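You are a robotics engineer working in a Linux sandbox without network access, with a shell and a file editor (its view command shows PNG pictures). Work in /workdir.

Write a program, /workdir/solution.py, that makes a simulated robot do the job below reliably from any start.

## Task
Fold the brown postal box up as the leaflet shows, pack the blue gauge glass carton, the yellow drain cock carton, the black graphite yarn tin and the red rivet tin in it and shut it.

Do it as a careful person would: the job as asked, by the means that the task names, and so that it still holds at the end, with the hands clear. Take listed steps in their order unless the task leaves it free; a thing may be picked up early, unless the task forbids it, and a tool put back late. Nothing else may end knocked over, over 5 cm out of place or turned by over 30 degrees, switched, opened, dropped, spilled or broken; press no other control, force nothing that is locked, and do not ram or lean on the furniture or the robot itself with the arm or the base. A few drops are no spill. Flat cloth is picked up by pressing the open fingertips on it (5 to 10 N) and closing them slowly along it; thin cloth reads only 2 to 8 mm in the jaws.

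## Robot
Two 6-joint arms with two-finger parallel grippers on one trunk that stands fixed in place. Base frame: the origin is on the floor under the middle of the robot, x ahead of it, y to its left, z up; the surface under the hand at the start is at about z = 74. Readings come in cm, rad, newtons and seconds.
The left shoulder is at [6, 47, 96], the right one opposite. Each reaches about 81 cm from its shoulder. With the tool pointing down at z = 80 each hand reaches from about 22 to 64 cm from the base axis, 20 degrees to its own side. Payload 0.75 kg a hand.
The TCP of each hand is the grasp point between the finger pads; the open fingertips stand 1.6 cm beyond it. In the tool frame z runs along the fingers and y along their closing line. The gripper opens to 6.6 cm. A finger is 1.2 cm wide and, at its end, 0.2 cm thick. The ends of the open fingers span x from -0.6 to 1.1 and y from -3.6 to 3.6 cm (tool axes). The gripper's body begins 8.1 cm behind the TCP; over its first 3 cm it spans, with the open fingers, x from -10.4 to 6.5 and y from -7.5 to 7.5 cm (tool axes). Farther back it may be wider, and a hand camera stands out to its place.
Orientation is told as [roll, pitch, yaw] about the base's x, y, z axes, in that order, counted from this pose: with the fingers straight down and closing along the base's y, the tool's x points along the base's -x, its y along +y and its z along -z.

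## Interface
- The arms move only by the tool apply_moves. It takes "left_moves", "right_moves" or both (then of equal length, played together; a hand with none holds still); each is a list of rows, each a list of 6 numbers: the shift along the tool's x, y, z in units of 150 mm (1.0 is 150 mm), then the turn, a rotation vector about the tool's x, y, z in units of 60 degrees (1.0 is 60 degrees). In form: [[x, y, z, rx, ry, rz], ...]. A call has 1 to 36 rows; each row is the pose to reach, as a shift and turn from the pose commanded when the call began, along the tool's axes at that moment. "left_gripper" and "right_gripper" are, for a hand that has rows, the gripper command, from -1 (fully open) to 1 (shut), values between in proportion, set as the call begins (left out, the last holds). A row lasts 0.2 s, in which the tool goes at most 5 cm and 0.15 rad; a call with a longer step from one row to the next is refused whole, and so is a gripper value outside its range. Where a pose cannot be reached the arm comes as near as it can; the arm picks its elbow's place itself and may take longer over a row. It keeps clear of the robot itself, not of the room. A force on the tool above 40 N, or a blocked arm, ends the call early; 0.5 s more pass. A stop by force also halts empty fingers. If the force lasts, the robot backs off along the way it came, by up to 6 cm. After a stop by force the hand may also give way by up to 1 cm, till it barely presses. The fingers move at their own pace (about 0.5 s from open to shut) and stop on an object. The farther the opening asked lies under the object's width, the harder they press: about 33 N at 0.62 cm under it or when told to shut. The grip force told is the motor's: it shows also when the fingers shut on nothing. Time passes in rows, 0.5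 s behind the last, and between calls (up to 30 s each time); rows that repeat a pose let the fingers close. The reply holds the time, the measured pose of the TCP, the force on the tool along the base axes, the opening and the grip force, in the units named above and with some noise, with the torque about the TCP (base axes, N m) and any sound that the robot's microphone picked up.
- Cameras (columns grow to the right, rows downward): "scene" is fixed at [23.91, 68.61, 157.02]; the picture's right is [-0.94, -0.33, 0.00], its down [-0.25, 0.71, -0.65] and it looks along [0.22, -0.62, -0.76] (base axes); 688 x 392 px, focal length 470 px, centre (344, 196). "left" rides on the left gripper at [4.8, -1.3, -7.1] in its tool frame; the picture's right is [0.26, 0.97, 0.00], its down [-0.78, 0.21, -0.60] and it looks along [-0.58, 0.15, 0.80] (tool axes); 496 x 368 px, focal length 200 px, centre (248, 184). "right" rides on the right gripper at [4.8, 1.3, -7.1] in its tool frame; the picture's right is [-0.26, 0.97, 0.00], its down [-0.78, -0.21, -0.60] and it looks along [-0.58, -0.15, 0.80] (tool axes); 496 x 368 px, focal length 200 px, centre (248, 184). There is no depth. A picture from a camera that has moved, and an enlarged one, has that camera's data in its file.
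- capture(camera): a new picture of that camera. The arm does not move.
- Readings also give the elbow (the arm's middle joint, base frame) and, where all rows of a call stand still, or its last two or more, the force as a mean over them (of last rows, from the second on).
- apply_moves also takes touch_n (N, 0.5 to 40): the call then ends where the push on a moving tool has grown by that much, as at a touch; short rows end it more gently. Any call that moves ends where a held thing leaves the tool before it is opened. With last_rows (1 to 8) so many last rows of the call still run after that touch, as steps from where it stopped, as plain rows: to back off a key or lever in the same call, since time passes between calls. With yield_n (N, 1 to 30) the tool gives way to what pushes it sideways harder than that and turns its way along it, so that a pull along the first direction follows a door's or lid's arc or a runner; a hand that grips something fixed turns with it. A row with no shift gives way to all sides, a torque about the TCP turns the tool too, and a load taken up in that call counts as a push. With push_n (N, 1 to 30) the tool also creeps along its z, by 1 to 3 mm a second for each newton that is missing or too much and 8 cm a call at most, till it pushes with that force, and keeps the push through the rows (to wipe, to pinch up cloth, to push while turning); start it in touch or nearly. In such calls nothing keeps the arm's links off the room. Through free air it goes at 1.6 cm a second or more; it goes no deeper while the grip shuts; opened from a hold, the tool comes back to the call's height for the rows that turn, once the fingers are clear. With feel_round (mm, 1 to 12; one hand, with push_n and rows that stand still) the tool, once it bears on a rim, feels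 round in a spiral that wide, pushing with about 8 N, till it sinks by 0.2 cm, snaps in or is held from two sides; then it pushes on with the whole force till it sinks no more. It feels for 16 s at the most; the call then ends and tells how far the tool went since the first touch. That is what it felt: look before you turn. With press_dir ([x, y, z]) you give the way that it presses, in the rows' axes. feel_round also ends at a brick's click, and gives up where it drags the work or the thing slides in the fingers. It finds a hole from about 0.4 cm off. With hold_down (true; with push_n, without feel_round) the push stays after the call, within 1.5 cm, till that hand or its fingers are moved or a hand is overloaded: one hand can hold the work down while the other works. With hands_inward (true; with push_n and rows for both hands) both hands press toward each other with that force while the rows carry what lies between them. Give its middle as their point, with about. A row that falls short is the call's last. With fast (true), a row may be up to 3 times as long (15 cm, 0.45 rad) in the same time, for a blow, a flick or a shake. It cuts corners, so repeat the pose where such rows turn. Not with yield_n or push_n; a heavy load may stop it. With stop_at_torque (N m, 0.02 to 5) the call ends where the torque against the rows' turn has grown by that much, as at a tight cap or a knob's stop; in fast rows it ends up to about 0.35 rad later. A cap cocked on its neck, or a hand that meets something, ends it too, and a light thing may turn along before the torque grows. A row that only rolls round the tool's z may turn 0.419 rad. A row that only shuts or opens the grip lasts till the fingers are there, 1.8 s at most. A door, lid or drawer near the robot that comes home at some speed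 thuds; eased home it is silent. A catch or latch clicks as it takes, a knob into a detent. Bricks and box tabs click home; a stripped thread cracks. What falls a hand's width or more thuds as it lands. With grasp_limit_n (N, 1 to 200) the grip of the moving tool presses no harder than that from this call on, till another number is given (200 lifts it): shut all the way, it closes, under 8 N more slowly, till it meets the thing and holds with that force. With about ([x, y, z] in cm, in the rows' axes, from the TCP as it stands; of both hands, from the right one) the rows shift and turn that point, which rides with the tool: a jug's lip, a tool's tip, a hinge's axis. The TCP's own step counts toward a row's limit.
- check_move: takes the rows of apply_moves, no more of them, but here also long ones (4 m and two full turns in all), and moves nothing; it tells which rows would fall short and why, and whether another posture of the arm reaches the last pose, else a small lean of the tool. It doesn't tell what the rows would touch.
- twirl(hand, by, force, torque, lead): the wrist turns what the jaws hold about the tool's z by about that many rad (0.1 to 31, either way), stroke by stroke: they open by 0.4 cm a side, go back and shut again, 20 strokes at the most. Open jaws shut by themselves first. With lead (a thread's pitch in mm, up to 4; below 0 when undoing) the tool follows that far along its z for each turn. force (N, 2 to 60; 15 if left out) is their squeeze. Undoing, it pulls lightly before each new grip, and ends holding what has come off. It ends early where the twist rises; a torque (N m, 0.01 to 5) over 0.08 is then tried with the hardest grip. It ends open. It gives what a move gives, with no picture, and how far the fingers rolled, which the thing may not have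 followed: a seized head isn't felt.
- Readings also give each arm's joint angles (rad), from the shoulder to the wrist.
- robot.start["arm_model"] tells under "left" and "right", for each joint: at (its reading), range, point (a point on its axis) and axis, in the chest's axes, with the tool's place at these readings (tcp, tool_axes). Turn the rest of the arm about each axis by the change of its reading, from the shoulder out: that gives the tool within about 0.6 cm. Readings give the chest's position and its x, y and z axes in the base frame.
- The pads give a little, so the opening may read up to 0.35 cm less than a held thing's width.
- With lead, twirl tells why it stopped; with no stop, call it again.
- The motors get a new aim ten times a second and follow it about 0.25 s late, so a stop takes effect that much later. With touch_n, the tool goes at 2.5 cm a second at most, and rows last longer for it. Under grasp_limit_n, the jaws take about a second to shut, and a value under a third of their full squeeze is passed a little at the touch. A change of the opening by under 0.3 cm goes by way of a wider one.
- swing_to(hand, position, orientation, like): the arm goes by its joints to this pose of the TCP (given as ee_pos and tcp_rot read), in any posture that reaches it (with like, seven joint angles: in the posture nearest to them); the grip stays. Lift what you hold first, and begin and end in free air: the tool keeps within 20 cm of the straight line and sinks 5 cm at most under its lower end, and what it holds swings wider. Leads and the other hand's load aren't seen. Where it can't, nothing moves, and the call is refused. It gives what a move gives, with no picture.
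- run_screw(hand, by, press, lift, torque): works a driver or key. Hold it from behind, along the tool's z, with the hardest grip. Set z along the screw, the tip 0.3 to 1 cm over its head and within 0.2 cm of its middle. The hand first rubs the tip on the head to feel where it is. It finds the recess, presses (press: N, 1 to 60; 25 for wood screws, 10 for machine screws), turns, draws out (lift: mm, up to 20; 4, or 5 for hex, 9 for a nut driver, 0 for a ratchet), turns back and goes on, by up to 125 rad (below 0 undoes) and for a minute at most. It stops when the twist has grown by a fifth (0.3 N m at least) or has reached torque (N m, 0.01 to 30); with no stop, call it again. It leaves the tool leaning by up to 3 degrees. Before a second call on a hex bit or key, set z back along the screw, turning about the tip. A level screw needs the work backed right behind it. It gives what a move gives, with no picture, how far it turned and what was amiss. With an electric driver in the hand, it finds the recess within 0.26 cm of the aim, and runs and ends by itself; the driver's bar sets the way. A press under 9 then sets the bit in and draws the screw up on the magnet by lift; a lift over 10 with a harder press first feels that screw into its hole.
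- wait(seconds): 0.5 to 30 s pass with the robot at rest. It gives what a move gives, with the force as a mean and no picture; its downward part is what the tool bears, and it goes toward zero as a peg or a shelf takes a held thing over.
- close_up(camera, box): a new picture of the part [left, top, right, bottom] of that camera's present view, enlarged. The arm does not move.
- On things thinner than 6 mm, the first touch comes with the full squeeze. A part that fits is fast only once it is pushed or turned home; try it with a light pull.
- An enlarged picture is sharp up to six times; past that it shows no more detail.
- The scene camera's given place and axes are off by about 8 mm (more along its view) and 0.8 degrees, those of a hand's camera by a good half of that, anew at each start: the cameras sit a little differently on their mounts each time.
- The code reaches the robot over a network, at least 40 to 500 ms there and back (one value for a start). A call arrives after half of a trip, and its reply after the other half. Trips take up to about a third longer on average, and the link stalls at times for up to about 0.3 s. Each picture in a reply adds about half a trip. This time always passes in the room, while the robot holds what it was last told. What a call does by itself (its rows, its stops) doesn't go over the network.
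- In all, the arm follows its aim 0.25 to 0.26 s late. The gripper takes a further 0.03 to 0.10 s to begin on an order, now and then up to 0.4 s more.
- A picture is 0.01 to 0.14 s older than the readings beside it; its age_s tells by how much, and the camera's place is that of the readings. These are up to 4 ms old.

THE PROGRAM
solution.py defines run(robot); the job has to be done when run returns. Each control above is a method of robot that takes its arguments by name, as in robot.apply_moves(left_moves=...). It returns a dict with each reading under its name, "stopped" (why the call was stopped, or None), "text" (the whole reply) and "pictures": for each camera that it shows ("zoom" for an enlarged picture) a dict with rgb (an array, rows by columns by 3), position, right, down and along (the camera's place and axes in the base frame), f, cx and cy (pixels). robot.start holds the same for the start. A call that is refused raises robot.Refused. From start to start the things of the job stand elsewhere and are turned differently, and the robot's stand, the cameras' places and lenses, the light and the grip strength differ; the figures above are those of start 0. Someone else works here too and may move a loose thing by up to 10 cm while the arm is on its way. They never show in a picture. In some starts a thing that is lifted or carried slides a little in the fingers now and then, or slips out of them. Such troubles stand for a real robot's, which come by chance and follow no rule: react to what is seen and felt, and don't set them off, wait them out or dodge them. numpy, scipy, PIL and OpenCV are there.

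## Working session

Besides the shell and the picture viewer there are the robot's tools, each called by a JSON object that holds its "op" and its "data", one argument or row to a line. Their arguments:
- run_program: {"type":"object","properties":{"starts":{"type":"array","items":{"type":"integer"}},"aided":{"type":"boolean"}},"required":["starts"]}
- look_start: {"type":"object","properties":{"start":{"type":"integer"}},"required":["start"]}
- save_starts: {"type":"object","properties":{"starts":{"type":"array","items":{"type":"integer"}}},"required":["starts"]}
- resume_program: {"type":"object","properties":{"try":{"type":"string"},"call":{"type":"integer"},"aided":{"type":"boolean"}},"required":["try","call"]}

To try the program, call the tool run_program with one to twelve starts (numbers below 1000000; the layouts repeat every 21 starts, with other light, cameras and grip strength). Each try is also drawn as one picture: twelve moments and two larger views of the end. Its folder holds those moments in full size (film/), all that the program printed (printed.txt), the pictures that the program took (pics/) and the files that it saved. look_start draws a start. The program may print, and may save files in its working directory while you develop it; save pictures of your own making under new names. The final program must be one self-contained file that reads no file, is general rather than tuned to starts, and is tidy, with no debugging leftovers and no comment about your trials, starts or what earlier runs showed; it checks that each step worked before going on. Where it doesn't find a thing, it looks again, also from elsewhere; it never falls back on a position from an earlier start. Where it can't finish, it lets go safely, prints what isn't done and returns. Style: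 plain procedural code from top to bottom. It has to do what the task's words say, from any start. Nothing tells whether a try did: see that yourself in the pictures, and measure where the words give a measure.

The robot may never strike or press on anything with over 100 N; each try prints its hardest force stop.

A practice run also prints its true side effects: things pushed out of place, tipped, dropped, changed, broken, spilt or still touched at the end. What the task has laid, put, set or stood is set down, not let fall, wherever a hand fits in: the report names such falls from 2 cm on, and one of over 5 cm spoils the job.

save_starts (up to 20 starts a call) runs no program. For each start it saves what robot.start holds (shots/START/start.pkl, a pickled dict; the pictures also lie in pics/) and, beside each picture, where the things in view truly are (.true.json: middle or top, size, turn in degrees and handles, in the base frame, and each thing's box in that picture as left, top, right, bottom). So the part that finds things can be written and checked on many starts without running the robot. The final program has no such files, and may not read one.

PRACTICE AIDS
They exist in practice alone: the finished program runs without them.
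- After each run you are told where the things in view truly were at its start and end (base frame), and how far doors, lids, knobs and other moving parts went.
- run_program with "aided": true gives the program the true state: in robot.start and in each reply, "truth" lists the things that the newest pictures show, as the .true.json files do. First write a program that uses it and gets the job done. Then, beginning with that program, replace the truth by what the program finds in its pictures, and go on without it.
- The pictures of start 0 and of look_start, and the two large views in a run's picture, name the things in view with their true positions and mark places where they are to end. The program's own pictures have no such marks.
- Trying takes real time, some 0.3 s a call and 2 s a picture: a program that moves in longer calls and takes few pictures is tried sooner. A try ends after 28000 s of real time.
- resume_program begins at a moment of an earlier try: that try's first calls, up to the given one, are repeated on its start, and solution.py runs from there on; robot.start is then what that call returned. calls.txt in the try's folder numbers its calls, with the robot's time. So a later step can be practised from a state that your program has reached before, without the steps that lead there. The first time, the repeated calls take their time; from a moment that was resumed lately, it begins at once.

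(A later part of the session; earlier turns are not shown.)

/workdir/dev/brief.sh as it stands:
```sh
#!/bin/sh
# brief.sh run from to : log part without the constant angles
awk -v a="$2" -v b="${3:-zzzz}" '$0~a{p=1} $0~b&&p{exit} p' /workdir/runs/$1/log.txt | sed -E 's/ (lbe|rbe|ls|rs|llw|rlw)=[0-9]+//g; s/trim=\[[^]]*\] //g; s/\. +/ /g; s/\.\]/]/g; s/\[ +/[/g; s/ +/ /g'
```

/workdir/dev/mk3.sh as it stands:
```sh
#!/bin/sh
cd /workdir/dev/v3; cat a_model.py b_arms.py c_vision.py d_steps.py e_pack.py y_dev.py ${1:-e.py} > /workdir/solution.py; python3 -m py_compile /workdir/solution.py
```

{"op": "run_program", "data": {
  "starts": [47,48,49,50,51,52]
}}

```text
start 47: the program ran to its end; ended at 1014 s after 507 calls; force stops 1, the hardest at 40 N; side effects: none; picture: runs/110_start47/film.png
truly, at the start (base frame, cm): brown postal box middle [37.1, 19.2, 74.1], turned -81.0 degrees; blue gauge glass carton middle [42.9, -5.6, 76.0], turned -94.0 degrees; brown postal box inside top [37.2, 19.2, 74.3], turned -81.0 degrees; yellow drain cock carton middle [31.2, -4.4, 76.0], turned -94.0 degrees; black graphite yarn tin middle [42.2, -14.8, 75.9], turned -94.0 degrees; red rivet tin middle [30.6, -13.5, 75.9], turned -94.0 degrees; brown postal box front wall middle [27.1, 17.6, 74.1], turned to -0.0 degrees (shut 90.0, open 0.0); brown postal box right side middle [39.0, 6.7, 74.1], turned to 0.0 degrees (shut 90.0, open 0.0); brown postal box right front ear middle [28.8, 5.2, 74.1], turned to -0.0 degrees (shut 90.0, open 0.0); order board middle [36.4, -8.9, 74.5], turned -94.0 degrees; brown postal box wall top middle [24.4, 17.2, 74.1], turned to -0.0 degrees (shut 90.0, open 0.0); brown postal box inner wall middle [21.7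, 16.8, 74.1], turned to -0.0 degrees (shut 90.0, open 0.0); brown postal box back wall middle [47.0, 20.7, 74.1], turned to -0.0 degrees (shut 90.0, open 0.0); brown postal box right back ear middle [48.9, 8.3, 74.1], turned to 0.0 degrees (shut 90.0, open 0.0); brown postal box left side middle [35.2, 31.6, 74.1], turned to 0.0 degrees (shut 90.0, open 0.0); brown postal box left front ear middle [25.0, 30.0, 74.1], turned to -0.0 degrees (shut 90.0, open 0.0)
truly, at the end (base frame, cm): brown postal box middle [38.2, 14.8, 74.1], turned -3.0 degrees; brown postal box inside top [38.3, 15.0, 74.3], turned -3.0 degrees; order board middle [36.4, -9.0, 74.5], turned -94.0 degrees; brown postal box left back ear middle [31.1, 22.5, 76.6], turned to 89.5 degrees (shut 90.0, open 0.0); brown postal box left lid wing middle [28.5, 15.7, 77.0], turned to 87.7 degrees (shut 90.0, open 0.0); brown postal box left side middle [28.1, 15.3, 76.6], turned to 89.4 degrees (shut 90.0, open 0.0); brown postal box back wall middle [38.6, 22.5, 76.6], turned to 87.5 degrees (shut 90.0, open 0.0); brown postal box lid middle [38.3, 15.5, 78.8], turned to 93.7 degrees (shut 90.0, open 0.0); brown postal box left front ear middle [30.7, 7.8, 76.6], turned to 89.6 degrees (shut 90.0, open 0.0); brown postal box wall top middle [37.9, 7.4, 78.9], turned to 90.9 degrees (shut 90.0, open 0.0); red club t-shirt middle [49.9, -58.9, 74.2], its own corners (two of the hem, then the upper outer ends) [[26.4, -80.1, 74.2], [21.9, -43.9, 74.3], [59.2, -30.1, 74.3], [65.8, -84.6, 74.3]], the middle of its top edge [72.1, -56.1, 74.2], 100% lying open; brown postal box lid flap middle [37.9, 8.3, 76.7], turned to 86.0 degrees (shut 90.0, open 0.0); brown postal box inner wall middle [37.9, 7.8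, 76.6], turned to 88.3 degrees (shut 90.0, open 0.0); brown postal box front wall middle [37.9, 7.1, 76.6], turned to 89.4 degrees (shut 90.0, open 0.0); brown postal box right lid wing middle [48.0, 14.8, 77.0], turned to 87.8 degrees (shut 90.0, open 0.0); brown postal box right side middle [48.4, 14.3, 76.6], turned to 89.4 degrees (shut 90.0, open 0.0)
truly, parts that move: brown postal box front wall turns from 90 (shut) to 0 (open) degrees: -0 at the start, -0 to 91.3 on the way, 89.4 at the end; brown postal box right side turns from 90 (shut) to 0 (open) degrees: 0 at the start, -0.1 to 141.1 on the way, 89.4 at the end; brown postal box right front ear turns from 90 (shut) to 0 (open) degrees: -0 at the start, -8.5 to 155.7 on the way, 89.6 at the end; brown postal box wall top turns from 90 (shut) to 0 (open) degrees: -0 at the start, -0 to 97 on the way, 90.9 at the end; brown postal box inner wall turns from 90 (shut) to 0 (open) degrees: -0 at the start, -0 to 110.6 on the way, 88.3 at the end; brown postal box back wall turns from 90 (shut) to 0 (open) degrees: -0 at the start, -2 to 90.6 on the way, 87.5 at the end; brown postal box right back ear turns from 90 (shut) to 0 (open) degrees: 0 at the start, -8.5 to 153.8 on the way, 89.5 at the end; brown postal box left side turns from 90 (shut) to 0 (open) degrees: 0 at the start, -0.1 to 141.6 on the way, 89.4 at the end
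Trying again to pack the red rivet tin: the red rivet tin is not in the jaws
The box is folded, packed and shut.

start 48: the program ran to its end; ended at 923 s after 533 calls; force stops 0; side effects: none; picture: runs/110_start48/film.png
truly, at the start (base frame, cm): brown postal box middle [42.1, 17.0, 74.1], turned -56.0 degrees; blue gauge glass carton middle [43.9, -10.7, 76.0], turned -88.0 degrees; brown postal box inside top [42.2, 17.0, 74.3], turned -56.0 degrees; yellow drain cock carton middle [32.2, -10.8, 76.0], turned -88.0 degrees; black graphite yarn tin middle [44.3, -19.9, 75.9], turned -88.0 degrees; red rivet tin middle [32.6, -20.0, 75.9], turned -88.0 degrees; brown postal box front wall middle [33.8, 11.3, 74.1], turned to -0.0 degrees (shut 90.0, open 0.0); brown postal box left side middle [35.0, 27.3, 74.1], turned to 0.0 degrees (shut 90.0, open 0.0); brown postal box wall top middle [31.5, 9.7, 74.1], turned to -0.0 degrees (shut 90.0, open 0.0); brown postal box left front ear middle [26.5, 21.5, 74.1], turned to -0.0 degrees (shut 90.0, open 0.0); brown postal box inner wall middle [29.3, 8.2, 74.1], turned to -0.0 degrees (shut 90.0, open 0.0); brown postal box back wall middle [50.4, 22.6, 74.1], turned to -0.0 degrees (shut 90.0, open 0.0); brown postal box left back ear middle [43.3, 33.0, 74.1], turned to 0.0 degrees (shut 90.0, open 0.0); order board middle [37.9, -14.8, 74.5], turned -88.0 degrees; brown postal box right side middle [49.2, 6.6, 74.1], turned to 0.0 degrees (shut 90.0, open 0.0); brown postal box right front ear middle [40.7, 0.8, 74.1], turned to -0.0 degrees (shut 90.0, open 0.0)
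truly, at the end (base frame, cm): brown postal box middle [37.9, 15.5, 74.1], turned 1.0 degrees; brown postal box inside top [37.9, 15.6, 74.3], turned 1.0 degrees; order board middle [37.9, -14.8, 74.5], turned -88.0 degrees; brown postal box left lid wing middle [28.1, 15.7, 77.0], turned to 87.7 degrees (shut 90.0, open 0.0); brown postal box left side middle [27.7, 15.3, 76.6], turned to 89.3 degrees (shut 90.0, open 0.0); brown postal box back wall middle [37.8, 23.2, 76.6], turned to 88.6 degrees (shut 90.0, open 0.0); brown postal box lid middle [37.9, 16.1, 78.8], turned to 92.4 degrees (shut 90.0, open 0.0); brown postal box wall top middle [38.0, 8.1, 79.0], turned to 90.4 degrees (shut 90.0, open 0.0); brown postal box lid flap middle [38.0, 8.9, 76.7], turned to 87.5 degrees (shut 90.0, open 0.0); brown postal box inner wall middle [38.0, 8.5, 76.6], turned to 88.8 degrees (shut 90.0, open 0.0); brown postal box front wall middle [38.0, 7.8, 76.6], turned to 89.4 degrees (shut 90.0, open 0.0); brown postal box right lid wing middle [47.6, 15.9, 77.0], turned to 87.7 degrees (shut 90.0, open 0.0); brown postal box right side middle [48.1, 15.6, 76.6], turned to 89.3 degrees (shut 90.0, open 0.0)
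truly, parts that move: brown postal box front wall turns from 90 (shut) to 0 (open) degrees: -0 at the start, -0 to 91.3 on the way, 89.4 at the end; brown postal box left side turns from 90 (shut) to 0 (open) degrees: 0 at the start, 0 to 141.1 on the way, 89.3 at the end; brown postal box wall top turns from 90 (shut) to 0 (open) degrees: -0 at the start, -0 to 97.8 on the way, 90.4 at the end; brown postal box left front ear turns from 90 (shut) to 0 (open) degrees: -0 at the start, -8.6 to 158 on the way, 89.6 at the end; brown postal box inner wall turns from 90 (shut) to 0 (open) degrees: -0 at the start, -0 to 111.1 on the way, 88.8 at the end; brown postal box back wall turns from 90 (shut) to 0 (open) degrees: -0 at the start, -1.9 to 90.6 on the way, 88.6 at the end; brown postal box left back ear turns from 90 (shut) to 0 (open) degrees: 0 at the start, -8.7 to 157.2 on the way, 90.5 at the end; brown postal box right side turns from 90 (shut) to 0 (open) degrees: 0 at the start, -0.1 to 141.1 on the way, 89.3 at the end
Trying again to pack the blue gauge glass carton: the blue gauge glass carton is not in the jaws
The box is folded, packed and shut.

start 49: the program ran to its end; ended at 849 s after 498 calls; force stops 0; side effects: none; picture: runs/110_start49/film.png
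truly, at the start (base frame, cm): brown postal box middle [39.8, 24.3, 74.1], turned -72.0 degrees; blue gauge glass carton middle [43.5, -5.2, 76.0], turned -84.0 degrees; brown postal box inside top [40.0, 24.3, 74.3], turned -72.0 degrees; yellow drain cock carton middle [31.8, -6.1, 76.0], turned -84.0 degrees; black graphite yarn tin middle [44.5, -14.4, 75.9], turned -84.0 degrees; red rivet tin middle [32.8, -15.3, 75.9], turned -84.0 degrees; order board middle [37.7, -9.7, 74.5], turned -84.0 degrees; brown postal box back wall middle [49.4, 27.4, 74.1], turned to -0.0 degrees (shut 90.0, open 0.0); brown postal box left side middle [35.9, 36.2, 74.1], turned to 0.0 degrees (shut 90.0, open 0.0); brown postal box left back ear middle [45.4, 39.3, 74.1], turned to 0.0 degrees (shut 90.0, open 0.0); brown postal box front wall middle [30.3, 21.1, 74.1], turned to -0.0 degrees (shut 90.0, open 0.0); brown postal box lid middle [58.5, 30.4, 74.1], turned to 0.0 degrees (shut 90.0, open 0.0); brown postal box right side middle [43.8, 12.3, 74.1], turned to 0.0 degrees (shut 90.0, open 0.0); brown postal box left front ear middle [26.2, 33.0, 74.1], turned to -0.0 degrees (shut 90.0, open 0.0); brown postal box right front ear middle [34.0, 9.1, 74.1], turned to -0.0 degrees (shut 90.0, open 0.0); brown postal box right back ear middle [53.3, 15.5, 74.1], turned to 0.0 degrees (shut 90.0, open 0.0)
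truly, at the end (base frame, cm): brown postal box middle [38.9, 15.0, 74.1], turned -4.0 degrees; brown postal box inside top [38.9, 15.2, 74.3], turned -4.0 degrees; order board middle [37.7, -9.7, 74.5], turned -84.0 degrees; brown postal box left back ear middle [31.9, 22.8, 76.6], turned to 89.4 degrees (shut 90.0, open 0.0); brown postal box left lid wing middle [29.2, 16.1, 76.9], turned to 87.8 degrees (shut 90.0, open 0.0); brown postal box left side middle [28.8, 15.7, 76.6], turned to 89.5 degrees (shut 90.0, open 0.0); brown postal box back wall middle [39.4, 22.8, 76.6], turned to 87.4 degrees (shut 90.0, open 0.0); brown postal box lid middle [39.0, 15.8, 78.8], turned to 94.0 degrees (shut 90.0, open 0.0); brown postal box wall top middle [38.5, 7.7, 78.9], turned to 91.2 degrees (shut 90.0, open 0.0); red club t-shirt middle [49.9, -58.9, 74.2], its own corners (two of the hem, then the upper outer ends) [[26.3, -80.2, 74.2], [21.9, -44.0, 74.3], [59.2, -30.1, 74.3], [65.8, -84.6, 74.3]], the middle of its top edge [72.1, -56.2, 74.2], 100% lying open; brown postal box lid flap middle [38.5, 8.5, 76.6], turned to 85.6 degrees (shut 90.0, open 0.0); brown postal box inner wall middle [38.5, 8.1, 76.6], turned to 87.9 degrees (shut 90.0, open 0.0); brown postal box front wall middle [38.4, 7.4, 76.6], turned to 89.4 degrees (shut 90.0, open 0.0); brown postal box right lid wing middle [48.7, 14.9, 76.9], turned to 87.8 degrees (shut 90.0, open 0.0); brown postal box right side middle [49.1, 14.4, 76.6], turned to 89.5 degrees (shut 90.0, open 0.0)
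truly, parts that move: brown postal box back wall turns from 90 (shut) to 0 (open) degrees: -0 at the start, -1.7 to 90.6 on the way, 87.4 at the end; brown postal box left side turns from 90 (shut) to 0 (open) degrees: 0 at the start, 0 to 140.8 on the way, 89.5 at the end; brown postal box left back ear turns from 90 (shut) to 0 (open) degrees: 0 at the start, -8.2 to 157.4 on the way, 89.4 at the end; brown postal box front wall turns from 90 (shut) to 0 (open) degrees: -0 at the start, -0 to 91.3 on the way, 89.4 at the end; brown postal box lid turns from 90 (shut) to 0 (open) degrees: 0 at the start, -8.3 to 94 on the way, 94 at the end; brown postal box right side turns from 90 (shut) to 0 (open) degrees: 0 at the start, -0.1 to 140.3 on the way, 89.5 at the end; brown postal box left front ear turns from 90 (shut) to 0 (open) degrees: -0 at the start, -8.1 to 155.4 on the way, 89.6 at the end; brown postal box right front ear turns from 90 (shut) to 0 (open) degrees: -0 at the start, -7.1 to 157.2 on the way, 89.6 at the end
The box is folded, packed and shut.

start 50: the program ran to its end; ended at 856 s after 510 calls; force stops 0; side effects: none; picture: runs/110_start50/film.png
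truly, at the start (base frame, cm): brown postal box middle [39.8, 18.2, 74.1], turned -81.0 degrees; blue gauge glass carton middle [41.1, -5.8, 76.0], turned -74.0 degrees; brown postal box inside top [39.9, 18.2, 74.3], turned -81.0 degrees; yellow drain cock carton middle [29.8, -8.7, 76.0], turned -74.0 degrees; black graphite yarn tin middle [43.7, -14.6, 75.9], turned -74.0 degrees; red rivet tin middle [32.3, -17.5, 75.9], turned -74.0 degrees; brown postal box front wall middle [29.8, 16.6, 74.1], turned to -0.0 degrees (shut 90.0, open 0.0); order board middle [36.2, -11.2, 74.5], turned -74.0 degrees; brown postal box wall top middle [27.1, 16.2, 74.1], turned to -0.0 degrees (shut 90.0, open 0.0); brown postal box right side middle [41.7, 5.8, 74.1], turned to 0.0 degrees (shut 90.0, open 0.0); brown postal box back wall middle [49.7, 19.8, 74.1], turned to -0.0 degrees (shut 90.0, open 0.0); brown postal box inner wall middle [24.4, 15.8, 74.1], turned to -0.0 degrees (shut 90.0, open 0.0); brown postal box left side middle [37.8, 30.6, 74.1], turned to 0.0 degrees (shut 90.0, open 0.0); brown postal box right front ear middle [31.6, 4.2, 74.1], turned to -0.0 degrees (shut 90.0, open 0.0); brown postal box left front ear middle [27.7, 29.0, 74.1], turned to -0.0 degrees (shut 90.0, open 0.0); brown postal box right back ear middle [51.6, 7.4, 74.1], turned to 0.0 degrees (shut 90.0, open 0.0)
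truly, at the end (base frame, cm): brown postal box inside top [38.2, 15.8, 74.3], turned -3.0 degrees; order board middle [36.2, -11.2, 74.5], turned -74.0 degrees; brown postal box left back ear middle [31.2, 23.4, 76.6], turned to 89.4 degrees (shut 90.0, open 0.0); brown postal box left lid wing middle [28.5, 16.6, 77.0], turned to 87.7 degrees (shut 90.0, open 0.0); brown postal box left side middle [28.1, 16.2, 76.6], turned to 89.4 degrees (shut 90.0, open 0.0); brown postal box lid middle [38.3, 16.3, 78.8], turned to 93.5 degrees (shut 90.0, open 0.0); brown postal box back wall middle [38.7, 23.4, 76.6], turned to 87.4 degrees (shut 90.0, open 0.0); brown postal box wall top middle [37.8, 8.3, 79.0], turned to 90.4 degrees (shut 90.0, open 0.0); brown postal box lid flap middle [37.9, 9.1, 76.7], turned to 86.1 degrees (shut 90.0, open 0.0); brown postal box inner wall middle [37.8, 8.7, 76.6], turned to 88.7 degrees (shut 90.0, open 0.0); red club t-shirt middle [49.9, -58.9, 74.2], its own corners (two of the hem, then the upper outer ends) [[26.3, -80.2, 74.2], [21.9, -44.0, 74.3], [59.2, -30.1, 74.3], [65.8, -84.6, 74.3]], the middle of its top edge [72.1, -56.2, 74.2], 100% lying open; brown postal box front wall middle [37.8, 7.9, 76.6], turned to 89.4 degrees (shut 90.0, open 0.0); brown postal box right lid wing middle [48.0, 15.5, 77.0], turned to 87.7 degrees (shut 90.0, open 0.0); brown postal box right side middle [48.4, 15.0, 76.6], turned to 89.4 degrees (shut 90.0, open 0.0)
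truly, parts that move: brown postal box front wall turns from 90 (shut) to 0 (open) degrees: -0 at the start, -0 to 91.3 on the way, 89.4 at the end; brown postal box wall top turns from 90 (shut) to 0 (open) degrees: -0 at the start, -0 to 96.9 on the way, 90.4 at the end; brown postal box right side turns from 90 (shut) to 0 (open) degrees: 0 at the start, -0.1 to 140.6 on the way, 89.4 at the end; brown postal box back wall turns from 90 (shut) to 0 (open) degrees: -0 at the start, -1.9 to 90.6 on the way, 87.4 at the end; brown postal box inner wall turns from 90 (shut) to 0 (open) degrees: -0 at the start, -0 to 111 on the way, 88.7 at the end; brown postal box left side turns from 90 (shut) to 0 (open) degrees: 0 at the start, 0 to 141.2 on the way, 89.4 at the end; brown postal box right front ear turns from 90 (shut) to 0 (open) degrees: -0 at the start, -7.8 to 157.9 on the way, 89.6 at the end; brown postal box left front ear turns from 90 (shut) to 0 (open) degrees: -0 at the start, -8.9 to 158.3 on the way, 89.6 at the end
Trying again to pack the yellow drain cock carton: the left hand was stopped: stopped in row 8 (left hand): the held thing left the tool; the commanded pose is now the measured one
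The box is folded, packed and shut.

start 51: the program ran to its end; ended at 896 s after 474 calls; force stops 0; side effects: none; picture: runs/110_start51/film.png
truly, at the start (base frame, cm): brown postal box middle [38.3, 23.7, 74.1], turned -73.0 degrees; blue gauge glass carton middle [43.7, -5.0, 76.0], turned -100.0 degrees; brown postal box inside top [38.5, 23.7, 74.3], turned -73.0 degrees; yellow drain cock carton middle [32.3, -2.7, 76.0], turned -100.0 degrees; black graphite yarn tin middle [42.2, -14.1, 75.9], turned -100.0 degrees; red rivet tin middle [30.7, -11.7, 75.9], turned -100.0 degrees; order board middle [37.0, -7.7, 74.5], turned -100.0 degrees; brown postal box front wall middle [28.7, 20.7, 74.1], turned to -0.0 degrees (shut 90.0, open 0.0); brown postal box right side middle [42.1, 11.7, 74.1], turned to 0.0 degrees (shut 90.0, open 0.0); brown postal box wall top middle [26.1, 19.8, 74.1], turned to -0.0 degrees (shut 90.0, open 0.0); brown postal box right front ear middle [32.3, 8.6, 74.1], turned to -0.0 degrees (shut 90.0, open 0.0); brown postal box back wall middle [48.0, 26.7, 74.1], turned to -0.0 degrees (shut 90.0, open 0.0); brown postal box inner wall middle [23.5, 19.0, 74.1], turned to -0.0 degrees (shut 90.0, open 0.0); brown postal box right back ear middle [51.6, 14.7, 74.1], turned to 0.0 degrees (shut 90.0, open 0.0); brown postal box left side middle [34.6, 35.7, 74.1], turned to 0.0 degrees (shut 90.0, open 0.0); brown postal box left front ear middle [24.8, 32.6, 74.1], turned to -0.0 degrees (shut 90.0, open 0.0)
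truly, at the end (base frame, cm): brown postal box middle [39.3, 15.1, 74.1], turned -2.0 degrees; order board middle [37.0, -7.7, 74.5], turned -100.0 degrees; brown postal box left back ear middle [32.1, 22.7, 76.6], turned to 89.4 degrees (shut 90.0, open 0.0); brown postal box left lid wing middle [29.6, 15.9, 77.2], turned to 87.8 degrees (shut 90.0, open 0.0); brown postal box left side middle [29.2, 15.5, 76.6], turned to 89.6 degrees (shut 90.0, open 0.0); brown postal box lid middle [39.4, 15.8, 79.0], turned to 92.2 degrees (shut 90.0, open 0.0); brown postal box back wall middle [39.6, 22.9, 76.6], turned to 87.3 degrees (shut 90.0, open 0.0); brown postal box left front ear middle [31.8, 8.0, 76.6], turned to 89.6 degrees (shut 90.0, open 0.0); brown postal box wall top middle [39.1, 7.8, 79.0], turned to 90.4 degrees (shut 90.0, open 0.0); red club t-shirt middle [49.9, -58.9, 74.2], its own corners (two of the hem, then the upper outer ends) [[26.3, -80.2, 74.2], [21.9, -44.0, 74.3], [59.2, -30.1, 74.3], [65.8, -84.6, 74.3]], the middle of its top edge [72.1, -56.2, 74.2], 100% lying open; brown postal box lid flap middle [39.1, 8.6, 77.1], turned to 87.3 degrees (shut 90.0, open 0.0); brown postal box inner wall middle [39.1, 8.1, 76.6], turned to 88.7 degrees (shut 90.0, open 0.0); brown postal box front wall middle [39.1, 7.4, 76.6], turned to 89.4 degrees (shut 90.0, open 0.0); brown postal box right lid wing middle [49.1, 15.1, 77.2], turned to 87.7 degrees (shut 90.0, open 0.0); brown postal box right side middle [49.5, 14.7, 76.6], turned to 89.2 degrees (shut 90.0, open 0.0)
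truly, parts that move: brown postal box front wall turns from 90 (shut) to 0 (open) degrees: -0 at the start, -0 to 91.3 on the way, 89.4 at the end; brown postal box right side turns from 90 (shut) to 0 (open) degrees: 0 at the start, -0.1 to 140.8 on the way, 89.2 at the end; brown postal box wall top turns from 90 (shut) to 0 (open) degrees: -0 at the start, -0 to 95.8 on the way, 90.4 at the end; brown postal box right front ear turns from 90 (shut) to 0 (open) degrees: -0 at the start, -8.2 to 159.4 on the way, 89.6 at the end; brown postal box back wall turns from 90 (shut) to 0 (open) degrees: -0 at the start, -1.6 to 90.6 on the way, 87.3 at the end; brown postal box inner wall turns from 90 (shut) to 0 (open) degrees: -0 at the start, -0 to 111.7 on the way, 88.7 at the end; brown postal box right back ear turns from 90 (shut) to 0 (open) degrees: 0 at the start, -8.1 to 153.2 on the way, 89.4 at the end; brown postal box left side turns from 90 (shut) to 0 (open) degrees: 0 at the start, 0 to 142 on the way, 89.6 at the end
The box is folded, packed and shut.

start 52: the program ran to its end; ended at 634 s after 361 calls; force stops 1, the hardest at 40 N; side effects: none; picture: runs/110_start52/film.png
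truly, at the start (base frame, cm): brown postal box middle [42.6, 28.2, 74.1], turned -63.0 degrees; blue gauge glass carton middle [43.2, -1.3, 76.0], turned -82.0 degrees; brown postal box inside top [42.8, 28.2, 74.3], turned -63.0 degrees; yellow drain cock carton middle [31.6, -2.5, 76.0], turned -82.0 degrees; black graphite yarn tin middle [44.5, -10.4, 75.9], turned -82.0 degrees; red rivet tin middle [32.9, -11.6, 75.9], turned -82.0 degrees; order board middle [37.6, -5.9, 74.5], turned -82.0 degrees; brown postal box front wall middle [33.6, 23.6, 74.1], turned to -0.0 degrees (shut 90.0, open 0.0); brown postal box wall top middle [31.2, 22.3, 74.1], turned to -0.0 degrees (shut 90.0, open 0.0); brown postal box right front ear middle [39.2, 12.3, 74.1], turned to -0.0 degrees (shut 90.0, open 0.0); brown postal box inner wall middle [28.8, 21.1, 74.1], turned to -0.0 degrees (shut 90.0, open 0.0); brown postal box right side middle [48.3, 17.0, 74.1], turned to 0.0 degrees (shut 90.0, open 0.0); brown postal box left front ear middle [27.8, 34.7, 74.1], turned to -0.0 degrees (shut 90.0, open 0.0); brown postal box left side middle [36.9, 39.4, 74.1], turned to 0.0 degrees (shut 90.0, open 0.0); brown postal box back wall middle [51.6, 32.7, 74.1], turned to -0.0 degrees (shut 90.0, open 0.0); brown postal box right back ear middle [57.2, 21.5, 74.1], turned to 0.0 degrees (shut 90.0, open 0.0)
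truly, at the end (base frame, cm): brown postal box middle [35.6, 10.9, 74.2], turned 8.0 degrees; blue gauge glass carton middle [43.2, -1.5, 76.0], turned -82.0 degrees; brown postal box inside top [35.5, 11.1, 74.3], turned 8.0 degrees; yellow drain cock carton middle [31.5, -2.8, 76.0], turned -82.0 degrees; black graphite yarn tin middle [44.4, -10.6, 75.9], turned -82.0 degrees; red rivet tin middle [32.8, -11.9, 75.9], turned -82.0 degrees; brown postal box left back ear middle [26.6, 17.8, 76.8], turned to 73.8 degrees (shut 90.0, open 0.0); brown postal box left lid wing middle [21.3, 29.0, 74.2], turned to 0.1 degrees (shut 90.0, open 0.0); order board middle [37.5, -6.2, 74.5], turned -82.0 degrees; brown postal box lid middle [32.7, 30.4, 74.1], turned to -0.0 degrees (shut 90.0, open 0.0); brown postal box lid flap middle [31.4, 39.4, 74.2], turned to 0.0 degrees (shut 90.0, open 0.0); brown postal box back wall middle [34.1, 20.9, 74.1], turned to 0.0 degrees (shut 90.0, open 0.0); brown postal box wall top middle [37.1, 0.8, 78.5], turned to 49.9 degrees (shut 90.0, open 0.0); brown postal box left side middle [25.2, 9.4, 76.6], turned to 82.9 degrees (shut 90.0, open 0.0); brown postal box right back ear middle [42.2, 19.3, 76.9], turned to 89.4 degrees (shut 90.0, open 0.0); brown postal box inner wall middle [36.7, 3.2, 79.4], turned to 60.1 degrees (shut 90.0, open 0.0)
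truly, parts that move: brown postal box front wall turns from 90 (shut) to 0 (open) degrees: -0 at the start, -0 to 91.3 on the way, 56.2 at the end; brown postal box wall top turns from 90 (shut) to 0 (open) degrees: -0 at the start, -0 to 96.3 on the way, 49.9 at the end; brown postal box right front ear turns from 90 (shut) to 0 (open) degrees: -0 at the start, -9.6 to 156.6 on the way, 84.5 at the end; brown postal box inner wall turns from 90 (shut) to 0 (open) degrees: -0 at the start, -0 to 108.8 on the way, 60.1 at the end; brown postal box right side turns from 90 (shut) to 0 (open) degrees: 0 at the start, -0.1 to 141.8 on the way, 83 at the end; brown postal box left front ear turns from 90 (shut) to 0 (open) degrees: -0 at the start, -9.7 to 156.1 on the way, 84.8 at the end; brown postal box left side turns from 90 (shut) to 0 (open) degrees: 0 at the start, 0 to 141.8 on the way, 82.9 at the end; brown postal box back wall turns from 90 (shut) to 0 (open) degrees: -0 at the start, -1.6 to 13 on the way, 0 at the end
Trying again to fold the front wall: the right hand was stopped: stopped in row 9 (right hand): the force on the tool passed its limit at 40 N (the readings are from after the stop); the commanded pose is now the measured one
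Trying again to fold the front wall: the inner wall does not go down
Trying again to fold the front wall: the left hand was stopped: out of reach
Trying again to fold the front wall: the left hand was stopped: out of reach
Stopped: could not fold the front wall. Not done: fold the box, pack the four things, shut the box.
```

```bash
cd /workdir; sh dev/mk3.sh; ls runs/110_start52/pics/*.png | sed 's/.*\///; s/.png//' | tail -32 | tr '\n' ' '; echo; sed -n '185,260p' runs/110_start52/calls.txt | awk '{printf "%s:%s:%s ", $1,$2,substr($4,1,3)}'
```

```text
146_left 147_zoom 167_left 168_zoom 180_left 181_zoom 192_left 193_zoom 205_left 206_zoom 219_left 220_zoom 234_left 235_zoom 245_left 246_zoom 257_left 258_zoom 272_left 273_zoom 296_left 297_zoom 341_left 342_zoom 356_left 357_zoom 384_left 385_zoom 395_left 396_zoom 405_left 406_zoom 
185:327.3:cap 186:327.5:clo 187:332.2:swi 188:334.7:app 189:336.3:app 190:343.3:app 191:349.0:app 192:354.6:app 193:357.1:app 194:358.6:app 195:360.0:app 196:362.9:swi 197:364.0:wai 198:364.2:cap 199:364.4:clo 200:367.5:swi 201:369.9:app 202:371.6:app 203:378.4:app 204:379.9:app 205:381.3:app 206:383.5:swi 207:384.6:wai 208:384.7:cap 209:384.9:clo 210:388.1:swi 211:390.6:app 212:392.2:app 213:396.1:app 214:399.4:app 215:400.8:app 216:402.3:app 217:405.4:swi 218:406.5:wai 219:406.6:cap 220:406.8:clo 221:409.3:swi 222:411.7:app 223:413.4:app 224:415.3:app 225:417.4:swi 226:419.1:app 227:421.2:app 228:423.8:app 229:425.3:app 230:428.6:app 231:430.5:app 232:432.3:app 233:432.4:cap 234:432.7:clo 235:435.5:app 236:437.6:app 237:438.8:app 238:439.9:app 239:441.1:app 240:442.4:app 241:443.8:app 242:445.5:app 243:448.0:app 244:450.4:app 245:452.1:app 246:454.6:app 247:456.6:app 248:458.7:app 249:460.7:app 250:462.4:app 251:464.2:app 252:465.1:swi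 253:466.3:app 254:468.1:app 255:468.3:cap 256:468.5:clo 257:470.8:swi 258:472.4:app 259:473.5:app 260:476.1:app 
```

{"op": "run_program", "data": {
  "starts": [52],
  "aided": true
}}

```text
start 52: the program ran to its end; ended at 959 s after 545 calls; force stops 3, the hardest at 50 N; side effects: pk board was pushed out of place; picture: runs/111_start52/film.png
truly, at the start (base frame, cm): brown postal box middle [42.6, 28.2, 74.1], turned -63.0 degrees; blue gauge glass carton middle [43.2, -1.3, 76.0], turned -82.0 degrees; brown postal box inside top [42.8, 28.2, 74.3], turned -63.0 degrees; yellow drain cock carton middle [31.6, -2.5, 76.0], turned -82.0 degrees; black graphite yarn tin middle [44.5, -10.4, 75.9], turned -82.0 degrees; red rivet tin middle [32.9, -11.6, 75.9], turned -82.0 degrees; order board middle [37.6, -5.9, 74.5], turned -82.0 degrees; brown postal box front wall middle [33.6, 23.6, 74.1], turned to -0.0 degrees (shut 90.0, open 0.0); brown postal box wall top middle [31.2, 22.3, 74.1], turned to -0.0 degrees (shut 90.0, open 0.0); brown postal box right front ear middle [39.2, 12.3, 74.1], turned to -0.0 degrees (shut 90.0, open 0.0); brown postal box inner wall middle [28.8, 21.1, 74.1], turned to -0.0 degrees (shut 90.0, open 0.0); brown postal box right side middle [48.3, 17.0, 74.1], turned to 0.0 degrees (shut 90.0, open 0.0); brown postal box left front ear middle [27.8, 34.7, 74.1], turned to -0.0 degrees (shut 90.0, open 0.0); brown postal box left side middle [36.9, 39.4, 74.1], turned to 0.0 degrees (shut 90.0, open 0.0); brown postal box back wall middle [51.6, 32.7, 74.1], turned to -0.0 degrees (shut 90.0, open 0.0); brown postal box right back ear middle [57.2, 21.5, 74.1], turned to 0.0 degrees (shut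 90.0, open 0.0)
truly, at the end (base frame, cm): brown postal box middle [40.6, 15.4, 74.1], turned -4.0 degrees; blue gauge glass carton middle [46.3, 15.8, 75.3], turned -95.0 degrees; brown postal box inside top [40.6, 15.5, 74.3], turned -4.0 degrees; yellow drain cock carton middle [34.4, 16.5, 75.3], turned -95.0 degrees; black graphite yarn tin middle [40.4, 12.7, 75.2], turned -38.0 degrees; red rivet tin middle [40.5, 18.9, 75.2], turned -107.0 degrees; brown postal box lid flap middle [41.1, 22.2, 93.0], turned to 49.5 degrees (shut 90.0, open 0.0); brown postal box left lid wing middle [31.3, 23.8, 84.9], turned to 84.8 degrees (shut 90.0, open 0.0); brown postal box lid middle [41.3, 25.0, 84.9], turned to 49.2 degrees (shut 90.0, open 0.0); order board middle [37.3, -11.3, 74.5], turned -90.0 degrees; brown postal box left back ear middle [33.6, 23.2, 76.6], turned to 90.9 degrees (shut 90.0, open 0.0); brown postal box left side middle [30.4, 16.1, 76.6], turned to 89.2 degrees (shut 90.0, open 0.0); brown postal box back wall middle [41.2, 24.6, 76.0], turned to 49.9 degrees (shut 90.0, open 0.0); brown postal box right lid wing middle [51.0, 22.4, 84.9], turned to 85.1 degrees (shut 90.0, open 0.0); red club t-shirt middle [54.9, -53.9, 74.2], its own corners (two of the hem, then the upper outer ends) [[31.4, -75.1, 74.2], [26.9, -38.9, 74.3], [64.2, -25.1, 74.3], [70.8, -79.6, 74.3]], the middle of its top edge [77.1, -51.1, 74.2], 100% lying open; brown postal box wall top middle [40.0, 8.0, 79.0], turned to 89.0 degrees (shut 90.0, open 0.0)
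truly, parts that move: brown postal box front wall turns from 90 (shut) to 0 (open) degrees: -0 at the start, -0 to 91.3 on the way, 89.4 at the end; brown postal box wall top turns from 90 (shut) to 0 (open) degrees: -0 at the start, -0.1 to 97.6 on the way, 89 at the end; brown postal box right front ear turns from 90 (shut) to 0 (open) degrees: -0 at the start, -9.6 to 156 on the way, 89.6 at the end; brown postal box inner wall turns from 90 (shut) to 0 (open) degrees: -0 at the start, -0 to 109.1 on the way, 90.1 at the end; brown postal box right side turns from 90 (shut) to 0 (open) degrees: 0 at the start, -0.1 to 141.8 on the way, 89.3 at the end; brown postal box left front ear turns from 90 (shut) to 0 (open) degrees: -0 at the start, -9.5 to 156 on the way, 89.6 at the end; brown postal box left side turns from 90 (shut) to 0 (open) degrees: 0 at the start, 0 to 141.5 on the way, 89.2 at the end; brown postal box back wall turns from 90 (shut) to 0 (open) degrees: -0 at the start, -1.6 to 90.6 on the way, 49.9 at the end
Trying again to shut the lid: the left hand was stopped: stopped in row 11 (left hand): the force on the tool passed its limit at 50 N (the readings are from after the stop); the commanded pose is now the measured one
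Trying again to shut the lid: the left hand was stopped: stopped in row 11 (left hand): the force on the tool passed its limit at 46 N (the readings are from after the stop); the commanded pose is now the measured one
Trying again to shut the lid: the left hand was stopped: stopped in row 11 (left hand): the force on the tool passed its limit at 47 N (the readings are from after the stop); the commanded pose is now the measured one
Stopped: could not shut the lid. Not done: shut the box.
```

```bash
cd /workdir; sh dev/brief.sh 111_start52 "--- shut" | cut -c1-170 | head -150
```

```text
--- shut the lid t=785.9
[lowered] #451 t=804.5 box=[38.7, 15.3, 74.1] 87 lfe=90 rfe=90 fw=89 wt=91 iw=88 bw=91 lid=71 tf=62 | l off=[0.4 0.5 -0 ] F=[1 4 -4] w=4.6 | r off=[0.3 -0.1 -0.1] F=[-4 -
[pushed] #453 t=810.0 box=[39.1, 15.3, 74.1] 87 lfe=90 rfe=90 fw=89 wt=91 iw=88 bw=86 lid=77 tf=84 | l off=[0.7 0.7 0.1] F=[2 4 -3] w=4.68 | r off=[0.5 -0.4 -0 ] F=[-9 -1
 !! short right [0.78 0.15 2.27] 2deg goal [36.21 8.29 80.83] #454
 !! short left [0.95 1.1 1.18] 1deg goal [38.71 21.52 79.97] #454
[entered] #454 t=812.3 box=[39.3, 15.5, 74.1] 87 lfe=90 rfe=90 fw=89 wt=91 iw=88 bw=86 lid=78 tf=83 | l off=[0.9 1.1 1.2] F=[-13 17 20] w=4.53 | r off=[0.8 0.1 2.3] F=[-6
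[home] #456 t=815.2 box=[38.9, 15.0, 74.1] 85 lfe=90 rfe=90 fw=89 wt=91 iw=88 bw=91 lid=85 tf=40 | l off=[0.6 0.1 0.8] F=[-7 8 12] w=4.58 | r off=[0.1 -0.1 -0.2] F=[8 11 
[lid pressed] #462 t=827.4 box=[38.9, 5.3, 74.1] 90 wt=91 iw=88 bw=91 lid=86 | l off=[-0.2 -0.6 0.6] F=[-3 3 25] w=0.0
 seen#96 38.5 14.7 90.3 70/224 err=-0.3,9.5,0.3 lid=40/50 bw=94/51
 seen#98 38.6 5.7 89.7 361/16 err=-0.2,0.5,-0.3 lid=58/50 bw=46/51
--- shut the lid t=840.1
[drawn] #477 t=852.0 box=[38.6, 15.2, 74.1] 90 fw=90 wt=91 iw=90 bw=50 lid=50 | l off=[-0.2 -0.1 -0.2] F=[4 -8 2] w=0.85
 seen#100 38.4 15.3 90.1 346/11 err=-0.2,0.1,0.1 bw=42/50
 !! STOP left #488 stopped in row 11 (left hand): the force on the tool passed its limit at 50 N (the readings are from
FAILED the left hand was stopped: stopped in row 11 (left hand): the force on the tool passed its limit at 50 N (the readings are from after the stop); the commanded pose
 !! short right [1.42 -0.69 -0.13] 2deg goal [36.67 6.1 77.57] #493
 seen#102 40.2 15.5 86.4 297/11 err=-0.2,0.3,0.4 lid=54/49 bw=46/50
--- shut the lid t=886.4
 !! STOP left #505 stopped in row 11 (left hand): the force on the tool passed its limit at 46 N (the readings are from
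FAILED the left hand was stopped: stopped in row 11 (left hand): the force on the tool passed its limit at 46 N (the readings are from after the stop); the commanded pose
 seen#104 41.7 15.8 83.4 302/11 err=-0.2,0.3,0.3 lid=54/49 bw=46/50
--- shut the lid t=914.6
[drawn] #521 t=922.7 box=[39.0, 15.3, 74.1] 89 fw=90 wt=90 iw=90 bw=50 lid=49 | l off=[0.2 0 0.1] F=[4 -7 5] w=0.82
 seen#106 38.8 15.4 89.2 322/7 err=-0.2,0.1,0.2 bw=44/50
 !! STOP left #532 stopped in row 11 (left hand): the force on the tool passed its limit at 47 N (the readings are from
FAILED the left hand was stopped: stopped in row 11 (left hand): the force on the tool passed its limit at 47 N (the readings are from after the stop); the commanded pose
 seen#108 40.4 15.6 86.4 301/9 err=-0.2,0.2,0.4 lid=54/49 bw=46/50
end 958.9 real=922
```

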